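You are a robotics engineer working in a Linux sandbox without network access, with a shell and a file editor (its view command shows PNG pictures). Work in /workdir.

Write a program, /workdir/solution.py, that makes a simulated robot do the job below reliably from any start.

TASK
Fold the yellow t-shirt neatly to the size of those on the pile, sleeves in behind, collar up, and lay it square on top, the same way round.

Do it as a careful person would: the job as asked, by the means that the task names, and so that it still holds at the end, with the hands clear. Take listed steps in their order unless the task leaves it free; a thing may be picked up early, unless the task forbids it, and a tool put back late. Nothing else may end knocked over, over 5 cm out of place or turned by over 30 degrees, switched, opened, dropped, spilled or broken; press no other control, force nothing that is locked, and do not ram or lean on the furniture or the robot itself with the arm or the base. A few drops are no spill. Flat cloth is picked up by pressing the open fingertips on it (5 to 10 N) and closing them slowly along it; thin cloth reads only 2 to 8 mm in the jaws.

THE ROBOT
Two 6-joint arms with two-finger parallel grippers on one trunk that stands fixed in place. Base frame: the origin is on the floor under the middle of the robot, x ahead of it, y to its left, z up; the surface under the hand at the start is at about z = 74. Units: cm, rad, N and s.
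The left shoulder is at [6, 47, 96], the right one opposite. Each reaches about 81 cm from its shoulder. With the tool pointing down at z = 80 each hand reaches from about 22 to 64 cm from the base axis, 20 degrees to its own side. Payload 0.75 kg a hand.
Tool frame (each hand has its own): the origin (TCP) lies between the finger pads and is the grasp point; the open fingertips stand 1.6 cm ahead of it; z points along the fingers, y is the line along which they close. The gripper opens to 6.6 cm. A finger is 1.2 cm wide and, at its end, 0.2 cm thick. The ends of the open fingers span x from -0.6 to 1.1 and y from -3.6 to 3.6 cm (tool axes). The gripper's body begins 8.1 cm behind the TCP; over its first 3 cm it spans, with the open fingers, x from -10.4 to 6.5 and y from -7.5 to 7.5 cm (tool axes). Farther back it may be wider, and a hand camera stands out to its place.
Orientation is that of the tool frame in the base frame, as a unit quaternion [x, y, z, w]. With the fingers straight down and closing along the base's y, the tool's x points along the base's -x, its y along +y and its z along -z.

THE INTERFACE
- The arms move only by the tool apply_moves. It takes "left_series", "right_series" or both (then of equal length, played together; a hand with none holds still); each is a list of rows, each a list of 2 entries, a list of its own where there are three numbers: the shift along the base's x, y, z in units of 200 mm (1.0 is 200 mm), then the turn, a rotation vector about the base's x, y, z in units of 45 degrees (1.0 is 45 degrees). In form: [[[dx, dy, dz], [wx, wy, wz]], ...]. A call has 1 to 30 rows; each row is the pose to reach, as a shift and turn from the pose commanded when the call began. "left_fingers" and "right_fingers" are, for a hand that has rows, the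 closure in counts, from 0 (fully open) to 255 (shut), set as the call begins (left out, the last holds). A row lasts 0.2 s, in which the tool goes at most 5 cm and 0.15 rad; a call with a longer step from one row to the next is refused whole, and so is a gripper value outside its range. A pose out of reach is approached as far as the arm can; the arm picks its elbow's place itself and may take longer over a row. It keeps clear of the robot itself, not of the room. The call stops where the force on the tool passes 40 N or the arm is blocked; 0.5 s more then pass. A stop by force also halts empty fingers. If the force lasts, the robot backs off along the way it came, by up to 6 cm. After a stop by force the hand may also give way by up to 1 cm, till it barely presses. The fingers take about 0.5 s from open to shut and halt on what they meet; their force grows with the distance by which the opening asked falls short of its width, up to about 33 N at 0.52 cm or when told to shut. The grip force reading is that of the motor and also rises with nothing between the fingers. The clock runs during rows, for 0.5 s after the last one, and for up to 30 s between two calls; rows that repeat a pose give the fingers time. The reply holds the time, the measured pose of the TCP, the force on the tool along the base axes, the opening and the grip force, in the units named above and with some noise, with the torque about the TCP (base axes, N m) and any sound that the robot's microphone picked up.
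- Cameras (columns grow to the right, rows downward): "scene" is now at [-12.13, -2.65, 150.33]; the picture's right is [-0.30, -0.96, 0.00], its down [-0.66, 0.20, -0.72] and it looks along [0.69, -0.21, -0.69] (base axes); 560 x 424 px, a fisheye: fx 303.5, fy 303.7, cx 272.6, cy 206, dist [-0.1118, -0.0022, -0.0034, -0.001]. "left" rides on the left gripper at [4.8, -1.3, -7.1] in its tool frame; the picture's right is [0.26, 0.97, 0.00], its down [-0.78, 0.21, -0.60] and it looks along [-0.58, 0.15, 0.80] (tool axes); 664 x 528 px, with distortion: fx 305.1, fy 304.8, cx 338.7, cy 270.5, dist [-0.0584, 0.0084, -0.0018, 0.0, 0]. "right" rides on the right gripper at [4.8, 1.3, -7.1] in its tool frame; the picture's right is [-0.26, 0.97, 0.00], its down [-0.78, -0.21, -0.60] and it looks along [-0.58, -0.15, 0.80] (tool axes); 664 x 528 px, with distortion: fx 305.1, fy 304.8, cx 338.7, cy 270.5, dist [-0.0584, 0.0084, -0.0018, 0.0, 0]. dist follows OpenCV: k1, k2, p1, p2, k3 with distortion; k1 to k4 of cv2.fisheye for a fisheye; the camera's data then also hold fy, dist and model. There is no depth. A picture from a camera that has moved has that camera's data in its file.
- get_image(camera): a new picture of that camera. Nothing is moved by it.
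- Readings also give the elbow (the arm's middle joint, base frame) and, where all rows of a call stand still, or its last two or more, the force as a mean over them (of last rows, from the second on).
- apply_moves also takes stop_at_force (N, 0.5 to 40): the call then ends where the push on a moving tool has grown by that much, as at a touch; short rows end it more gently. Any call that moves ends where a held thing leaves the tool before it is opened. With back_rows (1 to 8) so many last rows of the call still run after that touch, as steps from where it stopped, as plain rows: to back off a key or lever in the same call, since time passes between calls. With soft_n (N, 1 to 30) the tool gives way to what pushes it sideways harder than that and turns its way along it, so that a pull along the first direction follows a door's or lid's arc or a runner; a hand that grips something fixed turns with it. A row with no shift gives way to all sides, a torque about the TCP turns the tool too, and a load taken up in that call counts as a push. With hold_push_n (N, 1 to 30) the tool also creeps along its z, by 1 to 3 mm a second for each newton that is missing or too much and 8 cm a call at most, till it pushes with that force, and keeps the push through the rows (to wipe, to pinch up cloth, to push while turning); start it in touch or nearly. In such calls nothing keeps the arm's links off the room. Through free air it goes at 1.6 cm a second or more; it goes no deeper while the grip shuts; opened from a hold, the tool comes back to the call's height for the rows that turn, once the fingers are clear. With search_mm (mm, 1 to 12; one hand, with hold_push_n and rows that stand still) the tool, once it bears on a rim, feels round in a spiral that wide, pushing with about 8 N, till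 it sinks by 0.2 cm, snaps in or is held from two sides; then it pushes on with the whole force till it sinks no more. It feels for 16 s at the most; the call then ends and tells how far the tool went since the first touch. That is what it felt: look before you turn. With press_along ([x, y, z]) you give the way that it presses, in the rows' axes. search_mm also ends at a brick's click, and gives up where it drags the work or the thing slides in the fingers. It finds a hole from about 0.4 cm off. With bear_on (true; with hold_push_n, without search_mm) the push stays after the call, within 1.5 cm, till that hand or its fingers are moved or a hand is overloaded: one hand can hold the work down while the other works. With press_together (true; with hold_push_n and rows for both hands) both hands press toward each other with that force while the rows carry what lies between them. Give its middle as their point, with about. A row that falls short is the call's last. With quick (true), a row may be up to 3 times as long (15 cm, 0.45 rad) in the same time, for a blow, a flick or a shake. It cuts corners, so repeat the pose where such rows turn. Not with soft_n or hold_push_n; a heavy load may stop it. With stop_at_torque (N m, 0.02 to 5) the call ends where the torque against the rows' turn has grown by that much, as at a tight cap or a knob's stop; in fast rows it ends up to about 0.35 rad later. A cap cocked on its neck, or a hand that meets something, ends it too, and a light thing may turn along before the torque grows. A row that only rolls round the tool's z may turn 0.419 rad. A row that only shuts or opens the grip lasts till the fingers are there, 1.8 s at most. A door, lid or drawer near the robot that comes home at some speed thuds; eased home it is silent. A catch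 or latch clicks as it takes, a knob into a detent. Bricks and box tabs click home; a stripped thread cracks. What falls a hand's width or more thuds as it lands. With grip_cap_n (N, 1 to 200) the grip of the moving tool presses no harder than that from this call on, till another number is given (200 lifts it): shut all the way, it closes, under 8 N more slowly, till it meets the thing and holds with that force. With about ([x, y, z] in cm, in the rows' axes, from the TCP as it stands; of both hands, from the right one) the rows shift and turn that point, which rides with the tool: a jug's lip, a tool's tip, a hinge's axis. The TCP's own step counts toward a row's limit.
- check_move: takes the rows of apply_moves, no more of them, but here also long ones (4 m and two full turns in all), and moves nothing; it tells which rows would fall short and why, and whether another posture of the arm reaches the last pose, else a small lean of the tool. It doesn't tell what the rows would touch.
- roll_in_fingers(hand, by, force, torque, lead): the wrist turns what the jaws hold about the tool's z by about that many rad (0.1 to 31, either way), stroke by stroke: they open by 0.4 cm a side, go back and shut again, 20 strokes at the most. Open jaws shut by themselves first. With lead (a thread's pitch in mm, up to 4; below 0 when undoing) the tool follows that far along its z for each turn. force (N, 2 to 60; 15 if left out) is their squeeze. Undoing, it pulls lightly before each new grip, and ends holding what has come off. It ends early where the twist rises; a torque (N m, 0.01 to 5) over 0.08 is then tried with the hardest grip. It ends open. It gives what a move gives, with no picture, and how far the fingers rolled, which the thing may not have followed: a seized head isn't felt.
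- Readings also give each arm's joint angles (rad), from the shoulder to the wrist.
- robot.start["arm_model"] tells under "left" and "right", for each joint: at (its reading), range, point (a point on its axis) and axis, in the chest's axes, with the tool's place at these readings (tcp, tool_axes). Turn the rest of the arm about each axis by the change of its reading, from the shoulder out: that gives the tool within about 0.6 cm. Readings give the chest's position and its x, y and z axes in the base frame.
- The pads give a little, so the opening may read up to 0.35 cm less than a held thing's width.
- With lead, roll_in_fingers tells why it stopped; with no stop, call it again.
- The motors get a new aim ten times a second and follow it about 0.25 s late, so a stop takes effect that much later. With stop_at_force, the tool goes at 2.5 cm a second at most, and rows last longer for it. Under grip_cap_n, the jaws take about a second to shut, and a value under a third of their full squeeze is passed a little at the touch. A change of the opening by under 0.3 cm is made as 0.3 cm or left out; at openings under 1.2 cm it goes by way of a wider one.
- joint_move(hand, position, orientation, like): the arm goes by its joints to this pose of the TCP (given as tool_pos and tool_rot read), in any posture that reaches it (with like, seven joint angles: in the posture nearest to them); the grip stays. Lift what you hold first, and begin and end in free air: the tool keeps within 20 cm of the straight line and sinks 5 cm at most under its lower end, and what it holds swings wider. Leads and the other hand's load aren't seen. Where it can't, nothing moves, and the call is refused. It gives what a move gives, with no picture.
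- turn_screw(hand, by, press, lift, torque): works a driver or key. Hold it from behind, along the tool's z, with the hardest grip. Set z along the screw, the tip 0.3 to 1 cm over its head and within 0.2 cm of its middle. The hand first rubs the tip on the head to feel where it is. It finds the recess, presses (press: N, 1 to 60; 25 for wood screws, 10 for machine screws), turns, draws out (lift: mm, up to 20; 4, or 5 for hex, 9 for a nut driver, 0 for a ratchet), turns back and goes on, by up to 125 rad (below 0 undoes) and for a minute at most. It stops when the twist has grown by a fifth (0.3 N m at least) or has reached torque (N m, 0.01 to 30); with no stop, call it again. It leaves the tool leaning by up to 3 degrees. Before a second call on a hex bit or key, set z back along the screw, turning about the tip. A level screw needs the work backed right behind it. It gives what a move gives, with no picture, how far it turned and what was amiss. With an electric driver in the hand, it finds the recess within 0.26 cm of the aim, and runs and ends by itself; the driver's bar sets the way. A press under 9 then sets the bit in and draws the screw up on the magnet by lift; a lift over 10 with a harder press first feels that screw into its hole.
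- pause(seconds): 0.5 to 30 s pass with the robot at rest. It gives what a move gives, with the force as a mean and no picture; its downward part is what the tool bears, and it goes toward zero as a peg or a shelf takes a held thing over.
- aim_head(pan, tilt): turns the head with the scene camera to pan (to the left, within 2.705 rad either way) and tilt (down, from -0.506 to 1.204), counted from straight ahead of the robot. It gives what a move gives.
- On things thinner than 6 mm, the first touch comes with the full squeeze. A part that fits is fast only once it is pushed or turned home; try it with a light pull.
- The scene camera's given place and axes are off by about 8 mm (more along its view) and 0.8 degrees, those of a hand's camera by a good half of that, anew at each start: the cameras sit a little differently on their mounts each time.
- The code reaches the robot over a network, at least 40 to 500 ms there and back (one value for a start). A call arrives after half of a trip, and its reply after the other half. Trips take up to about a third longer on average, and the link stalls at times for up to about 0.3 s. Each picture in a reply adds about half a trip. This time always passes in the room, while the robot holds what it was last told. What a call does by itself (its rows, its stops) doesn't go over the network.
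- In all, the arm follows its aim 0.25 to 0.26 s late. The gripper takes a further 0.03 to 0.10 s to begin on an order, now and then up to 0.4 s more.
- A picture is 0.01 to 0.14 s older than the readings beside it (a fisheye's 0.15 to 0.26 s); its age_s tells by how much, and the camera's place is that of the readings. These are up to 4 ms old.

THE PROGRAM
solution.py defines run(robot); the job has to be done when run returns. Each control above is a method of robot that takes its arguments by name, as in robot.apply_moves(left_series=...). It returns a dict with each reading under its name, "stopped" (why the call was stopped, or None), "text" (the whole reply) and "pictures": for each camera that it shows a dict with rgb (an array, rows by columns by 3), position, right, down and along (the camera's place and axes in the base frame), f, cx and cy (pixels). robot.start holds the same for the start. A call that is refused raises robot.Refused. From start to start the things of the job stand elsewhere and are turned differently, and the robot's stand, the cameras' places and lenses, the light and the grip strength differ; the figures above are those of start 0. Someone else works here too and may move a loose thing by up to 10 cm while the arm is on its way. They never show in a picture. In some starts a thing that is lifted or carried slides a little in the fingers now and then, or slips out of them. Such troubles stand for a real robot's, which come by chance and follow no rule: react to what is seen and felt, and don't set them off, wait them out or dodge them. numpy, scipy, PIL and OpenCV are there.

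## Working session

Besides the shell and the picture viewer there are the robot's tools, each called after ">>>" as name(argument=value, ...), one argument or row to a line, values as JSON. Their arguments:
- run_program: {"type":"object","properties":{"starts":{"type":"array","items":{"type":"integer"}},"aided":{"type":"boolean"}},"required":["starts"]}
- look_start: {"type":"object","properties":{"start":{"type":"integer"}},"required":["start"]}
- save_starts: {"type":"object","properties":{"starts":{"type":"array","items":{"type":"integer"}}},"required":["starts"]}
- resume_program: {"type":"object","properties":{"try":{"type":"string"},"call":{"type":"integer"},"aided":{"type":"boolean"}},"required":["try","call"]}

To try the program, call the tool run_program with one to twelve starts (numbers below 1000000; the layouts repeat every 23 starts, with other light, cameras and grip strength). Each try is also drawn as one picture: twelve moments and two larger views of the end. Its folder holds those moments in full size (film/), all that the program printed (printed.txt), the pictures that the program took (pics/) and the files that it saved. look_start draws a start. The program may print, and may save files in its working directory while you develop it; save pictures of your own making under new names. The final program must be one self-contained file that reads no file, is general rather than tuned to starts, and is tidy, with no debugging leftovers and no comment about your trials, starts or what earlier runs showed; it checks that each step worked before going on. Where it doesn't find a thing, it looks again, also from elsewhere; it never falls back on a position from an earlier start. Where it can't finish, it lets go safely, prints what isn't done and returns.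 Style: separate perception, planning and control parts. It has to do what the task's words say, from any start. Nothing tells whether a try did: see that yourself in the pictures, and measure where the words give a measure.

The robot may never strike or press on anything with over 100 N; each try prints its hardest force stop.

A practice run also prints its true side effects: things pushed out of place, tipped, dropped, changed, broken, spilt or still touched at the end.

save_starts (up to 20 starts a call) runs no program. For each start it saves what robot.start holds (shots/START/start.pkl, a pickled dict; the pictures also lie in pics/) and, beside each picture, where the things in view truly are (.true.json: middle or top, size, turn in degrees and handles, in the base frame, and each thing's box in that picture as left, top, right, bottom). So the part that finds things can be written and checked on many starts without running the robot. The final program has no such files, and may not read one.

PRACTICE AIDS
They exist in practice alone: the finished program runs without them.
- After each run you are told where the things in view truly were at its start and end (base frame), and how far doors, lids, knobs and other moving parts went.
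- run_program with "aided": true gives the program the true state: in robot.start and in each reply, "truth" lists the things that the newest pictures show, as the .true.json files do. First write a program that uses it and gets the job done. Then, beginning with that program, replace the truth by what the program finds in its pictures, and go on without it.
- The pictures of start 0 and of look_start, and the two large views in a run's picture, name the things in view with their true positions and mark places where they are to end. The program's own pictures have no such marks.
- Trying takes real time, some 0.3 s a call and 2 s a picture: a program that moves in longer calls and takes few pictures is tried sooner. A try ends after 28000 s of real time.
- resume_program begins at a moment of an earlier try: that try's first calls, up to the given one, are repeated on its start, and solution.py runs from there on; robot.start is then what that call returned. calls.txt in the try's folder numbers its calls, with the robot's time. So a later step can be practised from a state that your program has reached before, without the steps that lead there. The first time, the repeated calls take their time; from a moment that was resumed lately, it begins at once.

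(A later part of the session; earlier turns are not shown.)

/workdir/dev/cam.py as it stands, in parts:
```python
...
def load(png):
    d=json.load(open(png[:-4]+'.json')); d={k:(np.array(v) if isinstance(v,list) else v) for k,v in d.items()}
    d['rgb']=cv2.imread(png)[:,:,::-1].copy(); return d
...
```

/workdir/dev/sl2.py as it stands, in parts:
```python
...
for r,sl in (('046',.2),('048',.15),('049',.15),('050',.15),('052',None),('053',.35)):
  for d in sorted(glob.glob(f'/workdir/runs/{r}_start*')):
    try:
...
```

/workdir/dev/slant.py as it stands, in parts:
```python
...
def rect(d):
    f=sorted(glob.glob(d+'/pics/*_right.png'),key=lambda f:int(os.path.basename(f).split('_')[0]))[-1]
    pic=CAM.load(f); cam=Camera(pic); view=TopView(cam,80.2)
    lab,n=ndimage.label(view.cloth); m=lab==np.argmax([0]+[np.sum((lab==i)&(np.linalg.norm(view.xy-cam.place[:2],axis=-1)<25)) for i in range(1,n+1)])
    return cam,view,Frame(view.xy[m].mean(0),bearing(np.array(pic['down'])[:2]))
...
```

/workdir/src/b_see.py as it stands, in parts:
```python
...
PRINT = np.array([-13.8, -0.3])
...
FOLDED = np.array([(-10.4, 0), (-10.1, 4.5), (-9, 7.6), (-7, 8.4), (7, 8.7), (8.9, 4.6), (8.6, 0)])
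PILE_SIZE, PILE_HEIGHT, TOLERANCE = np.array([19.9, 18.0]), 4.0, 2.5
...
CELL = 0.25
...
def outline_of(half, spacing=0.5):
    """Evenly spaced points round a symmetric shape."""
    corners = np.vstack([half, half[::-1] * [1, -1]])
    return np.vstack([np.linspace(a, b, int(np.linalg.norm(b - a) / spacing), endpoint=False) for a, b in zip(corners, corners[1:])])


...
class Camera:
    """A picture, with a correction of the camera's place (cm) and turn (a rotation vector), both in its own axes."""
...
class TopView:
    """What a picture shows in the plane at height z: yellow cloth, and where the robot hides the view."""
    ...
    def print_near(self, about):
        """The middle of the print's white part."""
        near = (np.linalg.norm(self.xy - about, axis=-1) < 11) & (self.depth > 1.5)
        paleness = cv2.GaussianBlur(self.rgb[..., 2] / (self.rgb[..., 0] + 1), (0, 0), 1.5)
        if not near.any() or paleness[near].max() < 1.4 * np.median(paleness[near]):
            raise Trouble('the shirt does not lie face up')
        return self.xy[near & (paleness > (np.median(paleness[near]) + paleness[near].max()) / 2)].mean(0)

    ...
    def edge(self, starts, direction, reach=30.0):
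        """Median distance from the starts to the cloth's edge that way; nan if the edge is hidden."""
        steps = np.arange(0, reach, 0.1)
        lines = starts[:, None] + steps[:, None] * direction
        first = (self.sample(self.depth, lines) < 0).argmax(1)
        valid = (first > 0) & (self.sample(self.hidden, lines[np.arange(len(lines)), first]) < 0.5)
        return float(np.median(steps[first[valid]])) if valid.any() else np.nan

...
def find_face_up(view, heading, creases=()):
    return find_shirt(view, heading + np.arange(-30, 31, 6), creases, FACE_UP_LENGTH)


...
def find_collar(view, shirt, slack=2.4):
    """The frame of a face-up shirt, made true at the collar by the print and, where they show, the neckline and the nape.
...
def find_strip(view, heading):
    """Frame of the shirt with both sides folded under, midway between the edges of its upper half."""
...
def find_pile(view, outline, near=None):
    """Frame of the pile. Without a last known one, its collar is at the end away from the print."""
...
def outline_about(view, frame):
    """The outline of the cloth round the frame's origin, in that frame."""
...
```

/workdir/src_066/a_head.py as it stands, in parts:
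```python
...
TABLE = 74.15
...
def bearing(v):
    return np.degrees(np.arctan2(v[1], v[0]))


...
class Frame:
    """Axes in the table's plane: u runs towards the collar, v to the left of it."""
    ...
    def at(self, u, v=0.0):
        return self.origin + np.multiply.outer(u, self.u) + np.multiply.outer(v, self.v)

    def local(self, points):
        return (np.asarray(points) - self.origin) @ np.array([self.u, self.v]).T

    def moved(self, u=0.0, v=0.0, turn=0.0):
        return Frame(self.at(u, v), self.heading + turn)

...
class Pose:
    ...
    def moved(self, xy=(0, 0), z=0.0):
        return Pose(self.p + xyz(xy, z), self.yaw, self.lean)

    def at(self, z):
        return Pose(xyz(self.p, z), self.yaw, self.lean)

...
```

```bash
cd /workdir; sed -n 800,1130p solution.py
```

```text
        commands = [self.arms[h].commands(path, pressing) for h, path in paths.items()]
        rows = []
        for before, after in zip(zip(*commands), list(zip(*commands))[1:]):
            steps = [(b[0] - a[0], (b[1] * a[1].inv()).as_rotvec()) for a, b in zip(before, after)]
            parts = 1 + int(max(max(np.linalg.norm(shift) / 4.95, np.linalg.norm(turn) / 0.148) for shift, turn in steps))
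            rows += [[(p + shift * i / parts, Rot.from_rotvec(turn * i / parts) * r) for (p, r), (shift, turn) in zip(before, steps)]
                     for i in range(1, parts + 1)]
        if opening is not None:
            options.update({h + '_fingers': int(round(255 * (1 - opening / OPEN))) for h in paths})
        stopped = None
        while rows and not stopped:
            count = self.rows_in_call(rows, [self.arms[h].command[1] for h in paths])
            for h, series in zip(paths, zip(*rows[:count])):
                p0, r0 = self.arms[h].command
                options[h + '_series'] = [[((p - p0) / 20).tolist(), ((r * r0.inv()).as_rotvec() / (np.pi / 4)).tolist()] for p, r in series]
                self.arms[h].command = series[-1]
            reply, rows = self.robot.apply_moves(**options), rows[count:]
            stopped = reply['stopped'] or next((f'{key}: {value}' for key, value in reply.items() if 'approached as far' in key), None)
        for h, arm in self.arms.items():
            arm.read(reply)
            if h in paths:
                arm.settle(paths[h][-1], pressing, stopped)
        return stopped

    @staticmethod
    def rows_in_call(rows, rotations):
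        """As many as a call takes, short of half a turn."""
        for count, row in enumerate(rows[:30]):
            if any((r * r0.inv()).magnitude() > 2.9 for (_, r), r0 in zip(row, rotations)):
                return count
        return 30

    def follow(self, way, **options):
        """Go in straight lines by the way's poses, each with the length of a row; the hands arrive together."""
        now = self.goals(way[0][0])
        paths = {h: [] for h in now}
        for poses, stride in way:
            poses = {h: self.arms[h].unwound(pose) for h, pose in poses.items()}
            count = 1 + int(max(max(np.linalg.norm(poses[h].tcp - now[h].tcp) / stride,
                                    np.hypot(poses[h].yaw - now[h].yaw, np.linalg.norm(poses[h].lean - now[h].lean)) / 7.7) for h in now))
            for h in now:
                paths[h] += [now[h].toward(poses[h], i / count) for i in range(1, count + 1)]
            now = poses
        return self.play(paths, **options)

    def stay(self, hands, rows, **options):
        return self.play({h: [self.arms[h].goal] * rows for h in hands}, **options)

    def near(self, poses, distance):
        return all(np.linalg.norm(self.arms[h].pose.p - pose.p) < distance for h, pose in poses.items())

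    def thinner_than(self, thickness, share=1.0):
        """The hands that hold less cloth than this share of their thickness."""
        return [h for h, arm in self.arms.items() if arm.width < share * thickness[h]]

    def travel(self, poses, opening=None, then=()):
        """Go to the poses over whatever lies on the table; hands that are in each other's way go one at a time."""
        way = [{h: pose.at(max(pose.p[2], self.TRAVEL_HEIGHT)) for h, pose in stage.items()} for stage in (self.goals(poses), poses)]
        stopped = self.follow([(stage, 4.5) for stage in way] + list(then or [(poses, 4.5)]), opening=opening)
        if stopped and len(poses) > 1 and not then:
            for h in (*poses, *poses):
                if not self.near({h: poses[h]}, 4):
                    stopped = self.travel({h: poses[h]})
        return stopped

    def hover(self, grips, opening):
        """Bring the open fingertips to just over the cloth; tells whether they got there."""
        near = {h: pose.moved(z=0.6 + 0.6 * np.linalg.norm(pose.along[:2])) for h, pose in grips.items()}
        self.travel(grips, opening, [({h: pose.moved(z=3.3) for h, pose in near.items()}, 4.5), (near, 2.2)])
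        return self.near(near, 2)

    def spread(self, hands, opening):
        """Open the fingers along the cloth, which flattens what they had gathered, and lift them off it."""
        self.stay(hands, 3, opening=opening, grip_cap_n=200, **self.pressing(3))
        self.follow([({h: pose.moved(z=1.8) for h, pose in self.goals(hands).items()}, 1.5)])

    def pinch(self, grips, force):
        """Press on the cloth and shut the fingers along it. Returns the grips at the height where that was."""
        self.play({h: [pose.at(self.arms[h].goal.p[2])] * 5 for h, pose in grips.items()}, **self.pressing(force))
        if self.stay(grips, 6, opening=0, grip_cap_n=30, **self.pressing(force)):
            self.stay(grips, 5, opening=0)
        return {h: pose.at(self.arms[h].pose.p[2]) for h, pose in grips.items()}

    def pick_up(self, fold, thickness):
        """Pinch the cloth and try the hold on the first stretch of the fold's way; a hand that misses a layer tries again a little further on.

        Returns that way, or None with the hands open and off the cloth.
        """
        grips, trying = dict(fold.grips), HANDS
        for harder in (0, 1.5, 3):
            grips.update(self.pinch({h: grips[h] for h in trying}, fold.force + harder))
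            trying = self.thinner_than(thickness)
            if not trying:
                way = fold.way(grips)
                self.follow(way[:1])
                trying = self.thinner_than(thickness, 0.85)
                if not trying:
                    return way
                self.follow([({h: pose.moved(z=0.4) for h, pose in grips.items()}, 1.5)])
            self.spread(trying, fold.opening + 0.4)
            grips.update({h: grips[h].moved(fold.further[h]) for h in trying})
            self.follow([({h: grips[h].moved(z=z) for h in trying}, 1.2) for z in (1.8, 0.6)])
        self.spread(HANDS, fold.opening)
        return None

    def carry(self, way):
        """Take the cloth on along the way, one stretch to a call, so that the arms' sag is made up for as it changes.

        Where it slips from a hand or the arms cannot go on, it is taken back. Tells whether it got to the end.
        """
        for done, (poses, stride) in enumerate(way[1:], 1):
            stopped = self.follow([(poses, stride)])
            if self.thinner_than(self.HELD, 0.6) or stopped and not self.near(poses, 4):
                self.follow(way[:done][::-1])
                return False
        return True

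    def release(self, outward, opening):
        """Open a little, slide off the fold, each hand its way, and draw the fingers out lengthwise, so that they hook nothing."""
        self.stay(outward, 1, opening=opening)
        self.follow([({h: pose.moved(far * outward[h] - back * pose.along[:2], -back * pose.along[2]) for h, pose in self.goals(outward).items()}, stride)
                     for far, back, stride in ((2.5, 0.5, 2.2), (3, 8, 4))])

    def shove(self, arm, stroke):
        """Feel for the table where the stroke begins, follow it just above, higher where the fingers ride or rub, and draw back. Returns where they got to."""
        start = stroke[0]
        self.travel({arm.name: start}, OPEN, [({arm.name: start.moved(-unit(start.yaw), 5)}, 4.5), ({arm.name: start}, 2)])
        self.stay([arm.name], 5, **self.pressing(2))
        level = np.clip(arm.pose.p[2], TABLE - 0.5, TABLE + 0.6) + 0.5
        for pose in stroke:
            if self.follow([({arm.name: pose.at(level)}, 1.3)]):
                break
            level = max(level, min(arm.pose.p[2], TABLE + 0.95))
            if arm.reply[arm.name + '_ft_force'][2] > 6:
                level = max(level, arm.pose.p[2]) + 0.3
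        reached = arm.pose
        self.follow([({arm.name: arm.goal.moved(-far * unit(arm.goal.yaw), z)}, 2.5) for far, z in ((1.5, 0.5), (2.5, 8))])
        return reached


# ---------------------------------------------------------------- the job

class Job:
    PUSHER = 'right'
    # The head's pan and tilt and the hands' place out of its view: as a rule, and for looking again.
    VANTAGES = (((0.0, 0.9), (38, 40, 102)), ((-0.35, 0.8), (30, 46, 108)), ((0.35, 0.8), (30, 46, 108)))

    def __init__(self, robot):
        self.robot, self.hands = robot, Hands(robot)
        self.arms = self.hands.arms
        self.gaze, self.correction, self.heading = None, np.zeros(6), None
        self.pile, self.home, self.pile_outline, self.pile_level = None, None, outline_of(FOLDED), TABLE + 3.3

    def aim(self, gaze):
        if gaze != self.gaze:
            self.robot.aim_head(pan=gaze[0], tilt=gaze[1])
            self.gaze = gaze

    def camera(self):
        return Camera(self.robot.get_image(camera='scene')['pictures']['scene'], self.correction)

    def look(self, yaws, find):
        """What find makes of a picture with both hands out of the way, turned as they are needed next."""
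        for gaze, place in self.VANTAGES:
            self.aim(gaze)
            self.hands.travel({h: Pose(np.multiply(place, (1, SIDE[h], 1)), yaw) for h, yaw in zip(HANDS, yaws)}, 5)
            try:
                return find(self.camera())
            except Trouble as trouble:
                reason = trouble
        raise reason

    def see_pile(self, camera):
        self.pile = find_pile(TopView(camera, self.pile_level), self.pile_outline, self.pile)
        return self.pile

    def calibrate(self):
        """Find how the head's camera sits and how far the joints are off, from where it shows the fingertips."""
        upright = {h: arm.tip_shifts(Pose([40, SIDE[h] * 20, 82], 0)) for h, arm in self.arms.items()}
        sightings = []
        for gaze, _ in self.VANTAGES:
            self.aim(gaze)
            for poses in tour_for_calibration():
                self.hands.follow([(poses, 4.5), (poses, 4.5)], opening=0)
                camera = self.camera()
                for h, arm in self.arms.items():
                    pixel = find_fingertip(camera, arm.pose)
                    if pixel is not None:
                        sightings.append((h, camera.picture, arm.pose.p + arm.pose.rotation.apply([0.3, 0, -0.2]), arm.tip_shifts(arm.pose), pixel))
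            if len(sightings) >= 5:
                break
        self.correction, offsets = fit_calibration(sightings, upright)
        for h, arm in self.arms.items():
            arm.calibrate(offsets[h])

    def fold(self, yaws, plan, lies_smooth=None):
        """Look, pinch where the plan says unless something has moved meanwhile, try the hold, carry and let go.

        Only in the last tries will a pinch do that has missed a layer.
        """
        def survey(camera):
            view = TopView(camera)
            return view, plan(camera, view)

        for tries_left in range(6, 0, -1):
            view, fold = self.look(yaws, survey)
            if not self.hands.hover(fold.grips, fold.opening) or TopView(self.camera()).new_cloth(view) > 15:
                continue
            way = self.hands.pick_up(fold, fold.thickness if tries_left > 3 else Hands.HELD)
            if way:
                arrived, laying = self.hands.carry(way), way[-1 - fold.laying:]
                for _ in range(3):
                    if not arrived or not fold.laying or lies_smooth(TopView(self.camera()), fold.heading):
                        break
                    arrived = self.hands.carry(laying[::-1]) and self.hands.carry(laying)
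                self.hands.release(fold.outward, fold.loosening)
                if arrived:
                    self.heading = fold.heading
                    return fold
        raise Trouble('the cloth could not be pinched up and held')

    def turn_over(self):
        def plan(camera, view):
            shirt = find_shirt(view, range(-180, 180, 6))
            inside = HALF_WIDTH - TurnOver.ASIDE
            hem = {h: find_hem_corner(view, shirt, SIDE[h], inside, LENGTH).at(0, -SIDE[h] * inside) for h in HANDS}
            if min(point[0] for point in hem.values()) < DrawOut.HEM_AT - 0.6:
                return DrawOut(self.arms, shirt, hem)
            return TurnOver(self.arms, shirt, hem, self.see_pile(camera))

        if not any(isinstance(self.fold((-90, 90), plan, left_shoulder_is_smooth), TurnOver) for _ in range(4)):
            raise Trouble('the hem could not be drawn into reach')

    def fold_left_side(self):
        def plan(_, view):
            shirt = find_face_up(view, self.heading)
            collar = find_collar(view, shirt)
            hem = find_hem_corner(view, shirt, 1, HALF_WIDTH - CREASE_AT_HEM[1], FACE_UP_LENGTH)
            return FirstSide(self.arms, collar.moved(-shoulder_droop(view, collar, 1)), hem)

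        def lies_smooth(view, _):
            return lies_flat_beside(view, self.arms['right'].pose.p[:2], self.arms['left'].pose.p[:2])

        self.fold((self.heading - 180, self.heading), plan, lies_smooth)

    def fold_right_side(self):
        def plan(_, view):
            shirt = find_face_up(view, self.heading, (1,))
            check_folded_under(view, shirt, 1)
            collar = shirt.moved(0, shirt.local(find_collar(view, shirt).origin)[1])
            hem = find_hem_corner(view, shirt, -1, HALF_WIDTH - CREASE_AT_HEM[-1], FACE_UP_LENGTH)
            return SecondSide(self.arms, collar.moved(-shoulder_droop(view, collar, -1)), hem)

        self.fold((self.heading, self.heading + 150), plan)

    def fetch_pile(self):
        def survey(camera):
            view = TopView(camera, TABLE + 1)
            check_folded_under(view, find_strip(view, self.heading), -1)
            return self.see_pile(camera)

        self.home = self.look((self.heading, self.pile.heading + 90), survey)
        self.slide_pile(lambda pile: OntoPile.misplacement(self.arms, pile))

    def lay_on_pile(self):
        def plan(camera, _):
            return OntoPile(self.arms, find_strip(TopView(camera, TABLE + 1), self.heading), self.see_pile(camera), self.home)

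        self.fold((self.heading, self.heading), plan)
        self.pile_level += 0.7
        self.pile_outline = self.look((self.heading, self.pile.heading - 90), lambda camera: outline_about(TopView(camera, self.pile_level), self.pile))

    def return_pile(self):
        if self.home is not None:
            self.slide_pile(way_home(self.pile, self.home))

    def slide_pile(self, misplacement):
        """Push the pile, a stretch at a time, till it is misplaced no more. How the fingers sat on a side in one push serves the next."""
        arm, sides = self.arms[self.PUSHER], {0: (10.2, 0), 90: (9.1, 0), 180: (9.8, 0), -90: (8.9, 0)}
        for count in range(8):
            if misplacement(self.pile).max() < min(0.25 * count, 1.2):
                break
            push = plan_push(arm, self.pile, misplacement, sides)
            if push is None:
                break
            travel, before = push.length if push.length < 14 else min(18, 0.65 * push.length), self.pile
            fingers = self.hands.shove(arm, push.stroke(travel))
            self.pile = push.pile_after(travel)
            ahead = self.look((self.arms['left'].goal.yaw, arm.goal.yaw), self.see_pile).moved(turn=push.way)
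            if np.linalg.norm(ahead.origin - before.origin) > 1.5:
                sides[push.way] = (np.clip(-ahead.local(fingers.p[:2])[0], 8.5, 11.5), np.clip(wrap(fingers.yaw - ahead.heading), -10, 10))
            else:
                sides[push.way] = (push.depth - 0.8, push.twist)
        if misplacement(self.pile).max() > 2:
            raise Trouble('the pile could not be pushed to its place')

    def inspect(self):
        """Look down on the pile with a hand's camera."""
        self.hands.travel({self.PUSHER: Pose(xyz(self.pile.at(1.5), 106), self.pile.heading, -20 * self.pile.u)}, OPEN)
        picture = self.robot.get_image(camera=self.PUSHER)['pictures'][self.PUSHER]
        check_on_pile(TopView(Camera(picture), TABLE + PILE_HEIGHT + 1.5), self.pile)

    def let_go(self):
        """Set down what the hands may still hold, and take them clear."""
        holding = [h for h, arm in self.arms.items() if 0.1 < arm.width < 1.5]
        if holding:
            self.hands.follow([({h: pose.at(min(pose.p[2], TABLE + PILE_HEIGHT + 3)) for h, pose in self.hands.goals(holding).items()}, 2)])
            self.hands.release({h: np.zeros(2) for h in holding}, OPEN)
        self.hands.travel({h: Pose(np.multiply(self.VANTAGES[0][1], (1, SIDE[h], 1)), pose.yaw) for h, pose in self.hands.goals().items()}, 5)


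def run(robot):
    job = Job(robot)

    def carry_out(*steps):
        """Do the steps in their order; where one fails, let go and tell what is left undone."""
        for i, (_, step) in enumerate(steps):
            try:
                step()
            except (Trouble, robot.Refused) as trouble:
                print(f'Not done: {", ".join(name for name, _ in steps[i:])} ({trouble}).')
                job.let_go()
                return False
        return True

    laid = carry_out(('finding the hands in the picture', job.calibrate), ('turning the shirt face up', job.turn_over),
                     ('folding its left side under', job.fold_left_side), ('folding its right side under', job.fold_right_side),
                     ('bringing the pile into reach', job.fetch_pile), ('laying the shirt on the pile', job.lay_on_pile))
    carry_out(('sliding the pile back', job.return_pile))
    if laid:
        carry_out(('making the shirt lie neat and square', job.inspect))
```

```bash
cd /workdir; cat dev/seq.py; cat dev/vt.py; ls runs/066_start589/pics runs/066_start589/film | head -70; python dev/seq.py 6 066_start588 066_start589 066_start599 066_start595
```

```text
"""seq.py first count dir... : scene pictures without hands over the shirt, seen from above"""
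from vt import *
import os
ims=[]
for d in sys.argv[2:]:
    d='/workdir/runs/'+d; fs=sorted(glob.glob(d+'/pics/*_scene.png'),key=lambda f:int(os.path.basename(f).split('_')[0]))[5:]
    row=[]
    for f in fs:
        try: v=TopView(Camera(CAM.load(f)))
        except Trouble: continue
        m=(v.xy[...,0]>24)&(v.xy[...,0]<60)&(abs(v.xy[...,1]-5)<25)
        if v.hidden[m].mean()<0.03:
            v.rgb=v.rgb*1.4; row.append(draw(v,box=(16,70,-16,40),s=1.35,text=d[-3:]+' '+os.path.basename(f)[:3]))
    n=int(sys.argv[1]); ims+=(row+[row[0]*0]*n)[:n]
sheet(ims,int(sys.argv[1]))
import sys, json, glob, time, pickle
sys.path.insert(0,'/workdir/dev')
import cam as CAM
for _f in sorted(glob.glob('/workdir/src/[a-e]_*.py')): exec(compile(open(_f).read(),_f,'exec'))
np.set_printoptions(precision=2, suppress=True, linewidth=200)
def draw(view, curves=(), box=(14,72,-30,40), s=2, text=''):
    im=view.rgb[:,:,::-1].clip(0,255).astype(np.uint8).copy(); im[view.hidden]//=2
    im=cv2.resize(im,None,fx=s,fy=s,interpolation=cv2.INTER_CUBIC)
    for c,col in curves:
        for p in np.atleast_2d(c): cv2.circle(im,(int(round(((p[1]-GRID_Y[0])/CELL+0.5)*s-0.5)),int(round(((p[0]-GRID_X[0])/CELL+0.5)*s-0.5))),0 if len(np.atleast_2d(c))>8 else 3,col,-1)
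    i0,i1,j0,j1=[int((a-b)/CELL*s) for a,b in zip(box,(GRID_X[0],GRID_X[0],GRID_Y[0],GRID_Y[0]))]
    im=im[i0:i1,j0:j1][::-1,::-1].copy(); cv2.putText(im,text,(4,16),0,0.5,(255,255,255),1); return im
def sheet(ims,cols,out='/workdir/m.png'):
    ims=list(ims)
    while len(ims)%cols: ims.append(ims[0]*0)
    cv2.imwrite(out,np.vstack([np.hstack(ims[i:i+cols]) for i in range(0,len(ims),cols)]))
runs/066_start589/film:
00_0s.png
01_11s.png
02_23s.png
03_44s.png
04_60s.png
05_80s.png
06_96s.png
07_116s.png
08_141s.png
09_163s.png
10_190s.png
11_211s.png

runs/066_start589/pics:
000_left.json
000_left.png
000_right.json
000_right.png
000_scene.json
000_scene.png
003_scene.json
003_scene.png
005_scene.json
005_scene.png
007_scene.json
007_scene.png
009_scene.json
009_scene.png
011_scene.json
011_scene.png
013_scene.json
013_scene.png
022_scene.json
022_scene.png
024_scene.json
024_scene.png
038_scene.json
038_scene.png
043_scene.json
043_scene.png
045_scene.json
045_scene.png
062_scene.json
062_scene.png
068_scene.json
068_scene.png
070_scene.json
070_scene.png
083_scene.json
083_scene.png
094_scene.json
094_scene.png
104_scene.json
104_scene.png
106_scene.json
106_scene.png
108_scene.json
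108_scene.png
124_scene.json
124_scene.png
136_scene.json
136_scene.png
146_scene.json
146_scene.png
148_right.json
148_right.png
```

View /workdir/m.png

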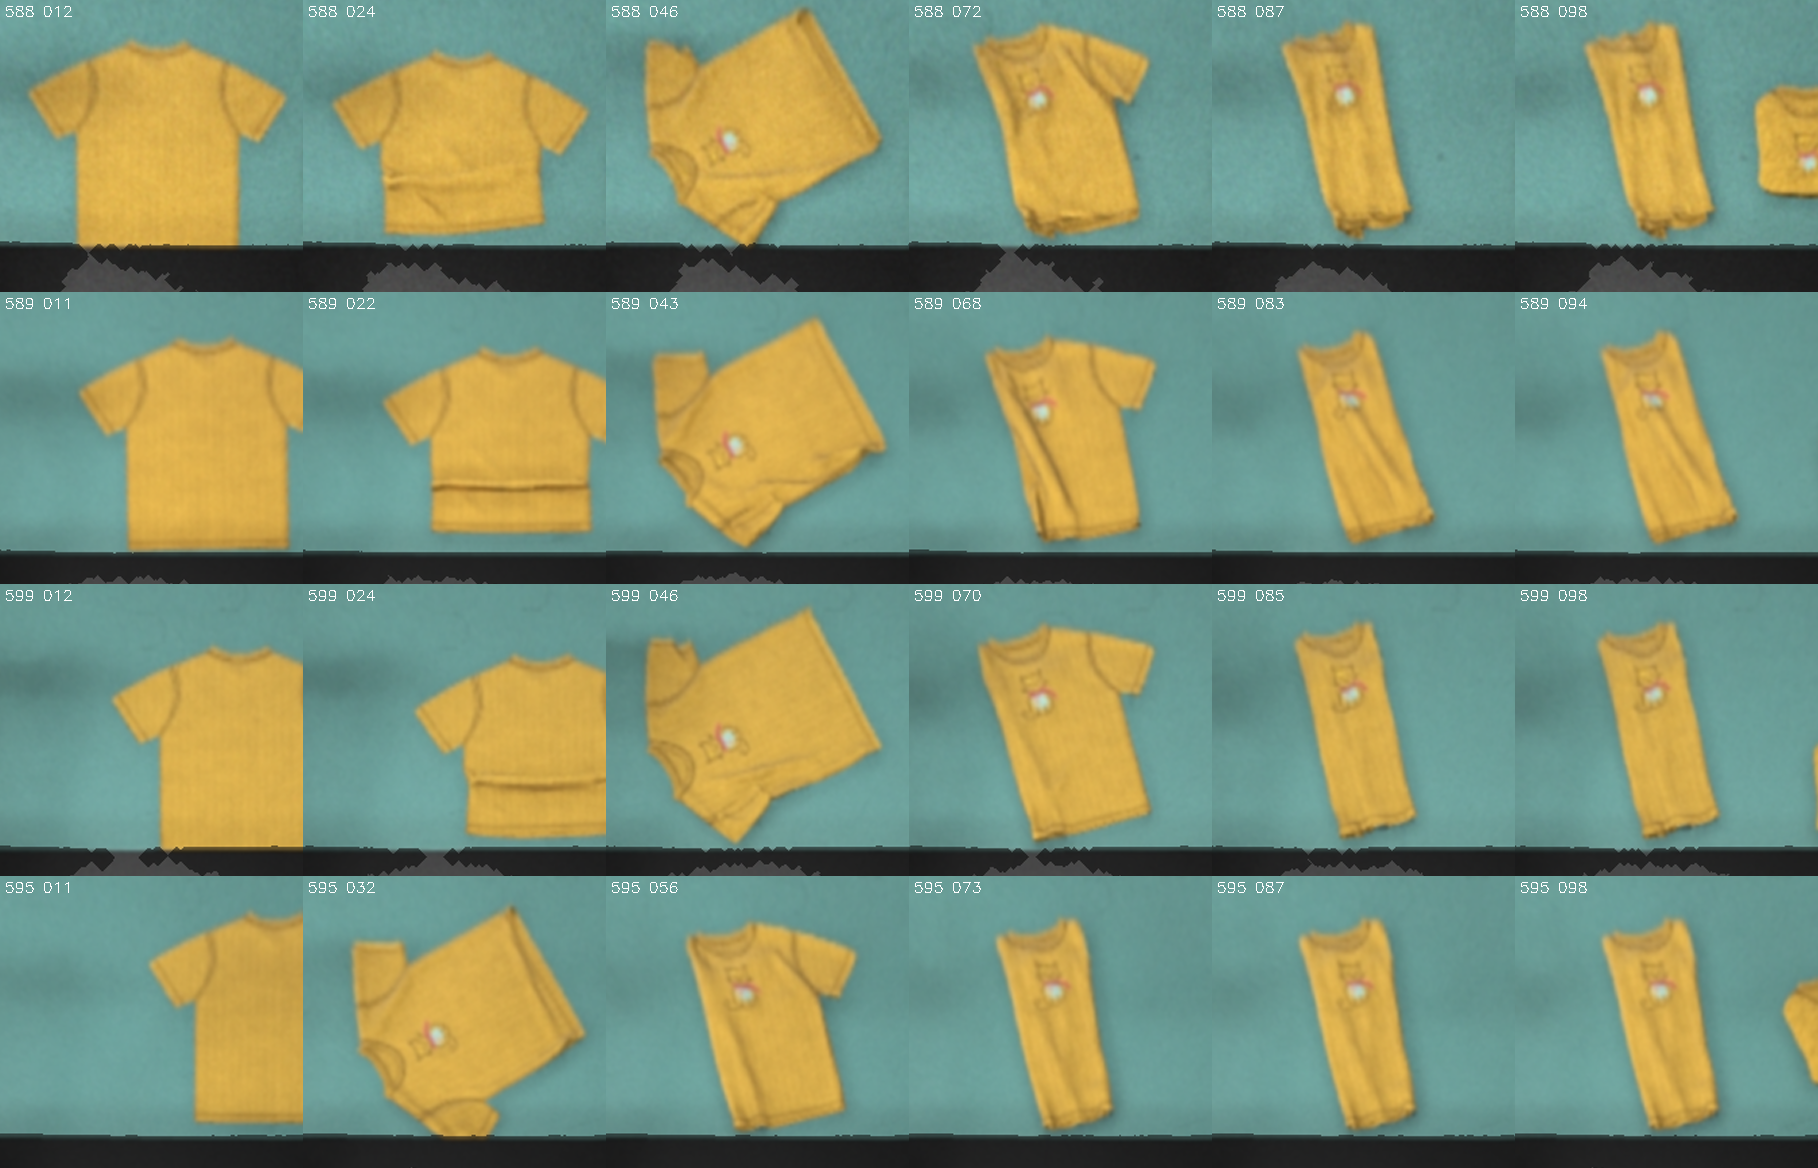

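```bash
cd /workdir; cat > dev/feat.py <<'E'
from vt import *
import os
from multiprocessing import Pool
def one(d):
    fs=sorted(glob.glob(d+'/pics/*_scene.png'),key=lambda f:int(os.path.basename(f).split('_')[0]))[5:]
    half=None; strip=None
    for f in fs:
        try: v=TopView(Camera(CAM.load(f)),TABLE+1)
        except Trouble: continue
        m=(v.xy[...,0]>24)&(v.xy[...,0]<60)&(abs(v.xy[...,1]-15)<17)
        if v.hidden[m].mean()>0.02: continue
        m=(v.xy[...,1]>-6)
        area=(v.cloth&m).sum()*CELL**2
        if 450<area<760 and strip is None and half is not None:
            try: s=find_strip(v,15)
            except Trouble: continue
            strip=[[v.edge(s.at(u+np.linspace(-1,1,5)),side*s.v) for u in (-5,-12,-19,-27,-34)] for side in (1,-1)]
            strip.append([v.edge(s.at(-20,np.array([k])),-s.u)+20 for k in (5,0,-5)])
        if 780<area<1080 and strip is None:
            try: s=find_face_up(v,15,(1,))
            except Trouble: continue
            half=[sum(v.edge(s.at(u+np.linspace(-1,1,5),-2),side*s.v) for side in (1,-1)) for u in (-22,-28,-34)]
    return d,half,strip
ds=sorted(sum([glob.glob(f'/workdir/runs/{r}_start*') for r in sys.argv[1:]],[]))
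with Pool(4) as p:
    for d,h,s in p.map(one,ds):
        r=lambda a:np.round(a,1)
        print(d[-3:],'*' if int(d[-3:]) in (556,565,577,584,588,589) else ' ',r(h) if h else None,*([r(x) for x in s] if s else []))
E
nproc; time python dev/feat.py 054 064 065 066
```

```text
2
551   None
552   [22.4 22.2 22.1] [8.4 8.  7.8 7.2 7. ] [8.5 8.  7.8 7.7 8. ] [ nan  nan 37.8]
553   [22.1 22.1 21.7] [8.  7.5 7.5 7.5 7. ] [8.1 7.7 7.5 7.5 7.8] [38.8 38.9 38.4]
554   [20.7 20.9 20.2] [7.  6.7 6.7 6.8 6.4] [7.  6.7 6.8 6.8 6.9] [ nan 37.  36.6]
555   [20.5 21.1 21.8] [7.3 7.  7.1 7.3 7.4] [7.4 7.1 7.1 7.1 7.8] [37.2 37.1 37.1]
556 * [22.3 22.5 21.7] [8.5 8.2 8.5 8.1 7.5] [8.6 8.5 8.5 8.4 8.4] [38.2 38.5 37.9]
557   [21.8 21.4 20.8] [8.5 8.  7.9 7.8 7.1] [8.6 8.  8.  7.6 7.1] [37.9 37.8 37.6]
558   [22.3 22.5 22.8] [7.9 7.7 7.6 7.6 7.3] [7.9 7.6 7.6 7.7 7.3] [39.1 38.9 38.3]
560   [22.1 22.4 22.5] [8.2 7.8 7.7 7.8 7.1] [8.2 7.7 7.7 7.8 8. ] [38.6 38.6 37.7]
561   [22.  21.7 20.8] [8.7 7.9 7.9 7.8 7.3] [8.6 8.2 7.9 7.6 7.6] [37.5 37.5 37.5]
562   [21.3 21.2 21.2] [9.1 8.4 8.1 7.7 6.6] [9.  8.2 8.2 7.9 8. ] [36.9 37.2 36.1]
582   [22.7 22.5 22.2] [9.  8.4 8.2 7.9 6.4] [9.1 8.6 8.2 7.8 7.8] [38.7 38.5 38.4]
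563   [22.5 22.6 22.2] [9.3 8.7 8.5 7.7 6.7] [9.3 8.6 8.5 8.3 8.5] [37.6 38.3 37.5]
564   [22.  21.6 20.9] [8.5 8.3 8.2 7.8 6.9] [8.5 8.3 8.2 7.9 7.6] [38.1 38.3 37.2]
565 * [21.7 21.7 21.2] [8.3 7.9 8.  8.  7. ] [8.3 7.8 7.9 7.9 8. ] [37.4 36.7 36.9]
566   [22.2 22.  21.9] [8.3 7.9 7.7 7.6 7. ] [8.4 7.7 7.7 8.  8. ] [39.5 38.4 38.5]
567   [21.8 22.1 22.6] [8.  7.9 7.5 7.7 7.7] [7.9 7.5 7.6 7.2 6.7] [38.2 37.4 37.9]
568   [21.8 21.5 21.3] [8.8 7.9 7.8 7.5 6.9] [8.8 8.2 7.8 7.8 7.2] [37.5 37.2 37.4]
569   [20.9 20.6 21.1] [8.5 7.7 7.4 7.  6.2] [8.5 7.9 7.4 7.6 7.4] [37.7 37.6 37.6]
570   [21.5 23.  23.3] [7.8 7.5 7.7 8.2 8.2] [7.7 7.7 7.8 7.7 8. ] [38.7 39.7 39.5]
571   [21.8 21.9 22. ] [8.  8.  7.8 7.6 7. ] [8.  7.6 7.9 8.2 8.5] [37.8 37.5 37. ]
572   [22.3 22.4 21.9] [8.5 8.2 8.  7.7 6.2] [8.5 7.8 7.9 8.  8.2] [37.2 38.3 37.8]
573   [29.3 29.1 29.1] [8.9 8.2 7.7 6.2 6.3] [8.8 8.  7.6 7.3 7.6] [36.3 36.9 36.9]
574   None
575   [22.1 22.5 22.7] [8.7 8.2 8.1 7.9 7.6] [8.7 8.3 8.  8.2 8.3] [ nan  nan 37.8]
576   [22.  22.1 22.1] [7.7 7.5 7.5 7.6 7.4] [7.7 7.4 7.6 7.9 8.4] [38.9 38.8 38.2]
577 * [21.4 21.7 21.4] [7.  7.1 7.1 6.7 5.7] [7.1 7.  7.  7.3 7.9] [37.1  nan 36.8]
578   [21.5 21.7 20.9] [8.9 8.1 7.8 7.6 6.4] [9.  8.2 7.9 8.2 8.6] [36.4 38.2 37.9]
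579   [21.6 21.4 21. ] [8.8 8.4 8.2 8.2 7.6] [8.9 8.4 8.2 7.6 7.2] [39.3 39.1 39. ]
580   [21.5 21.4 21.6] [8.5 7.8 7.8 7.7 7.3] [8.5 7.9 7.7 7.5 7.8] [37.5 37.7 37.3]
581   [22.3 22.4 22.3] [7.7 7.7 7.6 7.5 7.1] [7.8 7.8 7.7 7.7 7.8] [38.2 38.1 37.8]
583   [21.7 21.7 21.1] [7.5 6.8 7.2 7.  6.2] [7.5 7.4 7.2 7.4 7.8] [37.8 38.2 38. ]
584 * [21.8 21.5 22.6] [8.4 8.  8.  7.2 7.4] [8.4 7.9 7.9 8.2 8.2] [35.3 36.7 37.9]
585   [22.7 22.7 22. ] [8.7 7.7 7.7 7.5 6.5] [8.8 8.  7.8 7.3 7. ] [37.7 37.1 36.8]
586   [21.9 21.7 21.8] [8.5 8.1 8.  7.7 7.1] [8.5 8.  8.  7.7 7.4] [37.9 38.  37.7]
587   [22.  22.2 22. ] [7.6 6.9 6.8 7.2 7. ] [7.5 7.  6.7 7.1 7.4] [38.6 38.1 38. ]
588 * [21.5 22.  21.3] [8.4 7.7 7.6 7.6 6.6] [8.4 8.  7.6 7.3 7.6] [36.9 37.5 37.7]
589 * [20.2 20.3 19.3] [7.2 7.2 7.6 7.8 7.5] [7.2 7.3 7.6 8.1 8.8] [37.3 37.2 37.2]
590   [21.8 21.9 21.3] [8.6 8.1 7.8 7.5 7. ] [8.6 8.  7.8 7.9 7.4] [39.7 39.5 39.2]
591   [22.1 21.8 21.3] [8.3 7.8 7.5 7.3 7. ] [8.4 7.8 7.5 7.  6.7] [38.8 38.6 38.5]
592   [20.9 21.  20.8] [7.8 7.2 6.9 6.8 6.5] [7.8 7.2 6.9 6.5 7.2] [37.1 36.5 37.2]
593   [20.9 21.  21.2] [7.3 7.1 7.1 6.8 6.1] [7.4 7.1 7.1 7.2 7.6] [38.5 38.7 37.8]
594   [22.1 22.3 21.7] [9.  8.2 7.8 7.3 6.3] [8.9 8.2 7.9 7.6 7.5] [36.2 38.6 38.6]
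595   [21.4 21.3 21. ] [8.  7.5 7.3 6.9 6.2] [7.9 7.5 7.3 7.3 7.2] [37.1 37.4 36.7]
596   [21.2 21.2 21.4] [8.9 8.3 8.  7.5 6.6] [9.  8.3 8.  7.9 7.6] [38.  37.6 37.1]
597   [21.9 22.  21.9] [8.5 8.  7.7 7.  6.3] [8.5 8.  7.7 7.7 7.5] [ nan  nan 38.2]
598   [22.2 22.2 22.2] [8.4 7.9 7.7 7.5 7.2] [8.4 8.  7.7 7.8 7.4] [38.   nan 37.1]
599   [22.5 22.5 22.1] [7.3 7.1 7.3 7.3 6.9] [7.4 7.2 7.3 7.1 7.3] [38.1 37.4 37.7]
real	0m13.224s
user	0m23.995s
sys	0m1.935s
```

```bash
cd /workdir; cat > dev/feat2.py <<'E'
from vt import *
import os
from multiprocessing import Pool
def one(d):
    fs=sorted(glob.glob(d+'/pics/*_scene.png'),key=lambda f:int(os.path.basename(f).split('_')[0]))[5:]
    half=None; strip=None
    for f in fs:
        try: v=TopView(Camera(CAM.load(f)),TABLE+0.6)
        except Trouble: continue
        m=(v.xy[...,0]>24)&(v.xy[...,0]<60)&(abs(v.xy[...,1]-15)<17)
        if v.hidden[m].mean()>0.02: continue
        m=(v.xy[...,1]>-6)
        area=(v.cloth&m).sum()*CELL**2
        try:
          if 450<area<760 and strip is None and half is not None:
            s=find_strip(v,15); c=find_collar(v,s); c=s.moved(0,s.local(c.origin)[1]); p=s.local(v.print_near(s.at(*PRINT)))[1]
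            strip=[v.edge(c.at(-6+np.linspace(-1,1,5)),side*s.v) for side in (1,-1)]+[v.edge(s.at(-13+np.linspace(-1,1,5),p+0.3),side*s.v) for side in (1,-1)]
          if 780<area<1080 and strip is None:
            s=find_face_up(v,15,(1,)); c=find_collar(v,s); c=s.moved(0,s.local(c.origin)[1]); p=s.local(v.print_near(s.at(*PRINT)))[1]
            half=[v.edge(c.at(-6+np.linspace(-1,1,5)),s.v), v.edge(s.at(-13+np.linspace(-1,1,5),p+0.3),s.v), v.edge(c.at(-22+np.linspace(-1,1,5)),-s.v), s.local(c.origin)[1]]
        except Trouble: continue
    return d,half,strip
ds=sorted(sum([glob.glob(f'/workdir/runs/{r}_start*') for r in sys.argv[1:]],[]))
A=[]
with Pool(2) as p:
    for d,h,s in p.map(one,ds):
        if h and s and h[2]<18:
            print(d[-3:],'*' if int(d[-3:]) in (556,565,577,584,588,589) else ' ',np.round(h,1),np.round(s,1),round(s[0]+s[1],1)); A.append(h+s+[s[0]+s[1]])
A=np.array(A); A=A[~np.isnan(A).any(1)]; print(A.mean(0),A.std(0)); print(np.corrcoef(A.T))
E
time python dev/feat2.py 054 064 065 066
```

```text
552   [ 8.7  9.  14.4 -0.1] [8.7 8.3 8.8 7.2] 17.0
553   [ 8.   8.3 14.7  0.5] [8.2 8.  8.4 6.8] 16.2
554   [ 7.   7.3 14.2  1.5] [6.6 7.4 6.8 6.7] 14.0
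555   [ 7.6  7.6 14.9  0.9] [6.8 8.1 7.5 6.7] 14.9
556 * [ 8.5  8.9 14.3  0.1] [8.4 8.9 9.6 7.2] 17.3
557   [ 8.8  8.4 13.5 -0.2] [9.1 8.  8.4 7.6] 17.1
558   [ 8.5  8.3 14.4  0.1] [7.8 8.1 8.2 7.1] 15.9
560   [ 8.1  8.1 14.7  0.4] [8.2 8.2 8.1 7.5] 16.4
561   [ 9.   8.3 14.4 -0.3] [8.5 8.8 8.5 7.6] 17.3
562   [ 8.4  8.1 12.4  0.2] [ 7.7 10.3  8.2  8.4] 18.0
582   [ 9.4  8.6 14.2 -0.5] [9.9 8.2 9.  7.9] 18.1
563   [ 8.9  9.1 14.  -0.3] [10.1  8.6  9.6  7.6] 18.7
564   [ 8.   8.5 14.3  0.4] [7.8 9.2 8.8 7.8] 17.0
565 * [ 8.5  8.4 14.   0.2] [8.1 8.1 8.  7.7] 16.2
566   [ 8.6  8.8 14.6  0.1] [9.  7.5 8.7 6.8] 16.5
567   [ 8.2  8.2 14.2  0.3] [6.8 9.2 7.8 7.7] 16.0
568   [ 9.3  8.6 13.2 -0.6] [9.  8.5 9.1 6.9] 17.5
569   [ 8.5  7.6 14.8  0. ] [9.4 7.7 8.6 6.9] 17.1
570   [ 8.1  7.9 15.4  0.7] [8.6 6.9 8.4 6.9] 15.5
571   [ 8.4  8.6 13.9  0.1] [7.5 8.6 8.4 7.2] 16.1
572   [ 9.   8.7 13.8 -0.4] [8.5 8.4 8.8 7.2] 16.9
573   [ 9.1  7.2 11.6 -0.3] [9.6 8.1 8.6 7.5] 17.7
575   [ 8.9  8.3 13.9 -0.3] [9.1 8.5 8.5 7.9] 17.6
576   [ 8.2  8.1 14.3  0.2] [7.5 8.1 7.7 7.4] 15.6
577 * [ 6.8  7.4 14.9  1.7] [6.8 7.3 7.1 7.1] 14.1
578   [ 8.6  8.4 14.   0. ] [9.3 8.5 8.5 7.7] 17.8
579   [ 8.5  8.7 14.5  0.2] [8.9 8.9 8.7 8. ] 17.8
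580   [ 8.6  8.1 13.4 -0.1] [8.9 7.9 8.3 7.4] 16.8
581   [ 8.2  8.5 14.6  0.3] [7.1 8.7 8.5 7. ] 15.8
583   [ 7.1  7.5 15.2  1.4] [6.6 8.3 7.5 6.7] 14.9
584 * [ 9.   8.6 14.6 -0.1] [9.2 7.5 9.  6.9] 16.7
585   [ 9.   9.1 14.2 -0.4] [9.5 7.7 8.9 6.8] 17.2
586   [ 8.5  8.6 13.9 -0. ] [8.3 8.6 8.9 7.2] 16.9
587   [ 8.   7.8 14.6  0.6] [7.5 7.4 7.4 6.6] 14.9
588 * [ 8.   7.8 15.   0.5] [8.1 8.5 8.1 7.5] 16.6
589 * [ 7.4  6.3 13.6  1.3] [7.  7.4 6.8 7.8] 14.4
590   [ 8.5  7.9 13.7  0.1] [7.5 9.7 7.7 8.3] 17.2
591   [ 8.5  8.5 14.2  0.2] [7.6 9.  8.1 7.4] 16.6
592   [ 8.6  7.6 13.5  0.1] [7.3 8.  7.2 7.2] 15.3
593   [ 7.7  8.1 14.3  1. ] [7.8 6.8 7.8 6.4] 14.6
594   [ 9.2  8.4 13.9 -0.4] [9.8 8.1 9.3 7.1] 17.9
595   [ 7.8  7.8 13.9  0.7] [7.4 8.5 7.7 7.2] 15.9
596   [ 8.5  8.5 13.3  0.1] [9.1 8.8 9.1 7.3] 17.9
597   [ 8.1  7.9 14.9  0.5] [8.7 8.4 8.5 7.5] 17.1
598   [ 8.8  8.7 14.2 -0.2] [7.7 9.2 8.8 7. ] 16.9
599   [ 8.6  8.3 14.7  0.1] [7.3 7.5 7.4 6.9] 14.8
[ 8.38  8.2  14.16  0.23  8.22  8.27  8.3   7.29 16.49] [0.58 0.54 0.68 0.53 0.95 0.69 0.68 0.45 1.15]
[[ 1.    0.63 -0.41 -0.98  0.75  0.26  0.72  0.26  0.78]
 [ 0.63  1.    0.06 -0.66  0.49  0.31  0.77  0.02  0.59]
 [-0.41  0.06  1.    0.42 -0.24 -0.35 -0.14 -0.42 -0.41]
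 [-0.98 -0.66  0.42  1.   -0.72 -0.35 -0.73 -0.28 -0.8 ]
 [ 0.75  0.49 -0.24 -0.72  1.   -0.04  0.79  0.17  0.8 ]
 [ 0.26  0.31 -0.35 -0.35 -0.04  1.    0.31  0.65  0.57]
 [ 0.72  0.77 -0.14 -0.73  0.79  0.31  1.    0.11  0.84]
 [ 0.26  0.02 -0.42 -0.28  0.17  0.65  0.11  1.    0.53]
 [ 0.78  0.59 -0.41 -0.8   0.8   0.57  0.84  0.53  1.  ]]
real	0m16.707s
user	0m31.028s
sys	0m1.708s
```

```bash
cd /workdir; cat > dev/jut.py <<'E'
from vt import *
import os
for d in sorted(sum([glob.glob(f'/workdir/runs/{r}_start*') for r in sys.argv[1:]],[])):
    f=sorted(glob.glob(d+'/pics/*_right.png'),key=lambda f:int(os.path.basename(f).split('_')[0]))[-1]
    pic=CAM.load(f); cam=Camera(pic); view=TopView(cam,TABLE+PILE_HEIGHT+1.5)
    lab,n=ndimage.label(view.cloth); m=lab==np.argmax([0]+[np.sum((lab==i)&(np.linalg.norm(view.xy-cam.place[:2],axis=-1)<25)) for i in range(1,n+1)])
    near=Frame(view.xy[m].mean(0),bearing(np.array(pic['down'])[:2]))
    p=find_pile(view,outline_of(FOLDED),near); o=outline_about(view,p)
    p=p.moved(*(o.max(0)+o.min(0))/2)
    out=[]
    for side in (1,-1):
        u=np.arange(-8.5,7.1,0.5)
        v=np.array([view.edge(p.at(np.array([k])),side*p.v) for k in u])
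        ok=~np.isnan(v); u,v=u[ok],v[ok]
        out.append((np.max(v-np.interp(u,u[[0,-1]],v[[0,-1]])),u[-1]))
    print(d[-3:],'*' if int(d[-3:]) in (556,565,577,584,588,589) else ' ',np.round(out,1).ravel())
E
python dev/jut.py 054 064 065 066
```

```text
551   [0.3 2.  0.3 7. ]
552   [1.  7.  0.4 7. ]
553   [0.2 4.  0.8 7. ]
554   [0.5 7.  1.3 7. ]
555   [0.  0.5 1.1 7. ]
556 * [0.3 2.  2.5 7. ]
557   [0. 0. 0. 7.]
558   [0.1 3.  0.6 7. ]
560   [0.2 7.  1.1 7. ]
561   [0.3 7.  0.3 7. ]
562   [0.  1.5 0.6 7. ]
582   [0.4 2.  0.2 7. ]
563   [0.  0.  0.7 7. ]
564   [0.4 2.  0.2 7. ]
565 * [0.1 2.  2.  7. ]
566   [0.1 7.  0.3 7. ]
567   [0.5 7.  0.4 7. ]
568   [0.2 1.  0.6 7. ]
569   [ 0.4 -1.   0.1  7. ]
570   [0.1 7.  1.3 7. ]
571   [0.2 2.5 1.6 7. ]
572   [0.1 2.  0.4 7. ]
573   [0.3 7.  0.3 7. ]
574   [0.3 3.5 0.4 7. ]
575   [0.9 7.  0.2 7. ]
576   [0.5 1.  0.7 7. ]
577 * [1.5 2.5 1.6 7. ]
578   [0.1 2.5 0.3 7. ]
579   [ 0.1 -0.5  0.2  7. ]
580   [0.2 7.  0.5 7. ]
581   [0.2 4.5 1.3 7. ]
583   [1.  7.  0.3 7. ]
584 * [0.7 2.5 1.  7. ]
585   [0.6 3.  0.4 7. ]
586   [0.2 7.  0.6 7. ]
587   [0.6 1.  0.7 7. ]
588 * [0.2 1.5 1.7 7. ]
589 * [0.7 7.  3.1 7. ]
590   [0.9 7.  0.4 7. ]
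591   [0.5 1.5 0.  7. ]
592   [0.7 7.  0.9 7. ]
593   [0.3 7.  0.4 7. ]
594   [0.1 1.  0.4 7. ]
595   [0.2 2.5 0.7 7. ]
596   [1.  7.  0.3 7. ]
597   [0.4 4.  0.4 7. ]
598   [1.4 7.  0.6 7. ]
599   [0.4 3.5 0.7 7. ]
```

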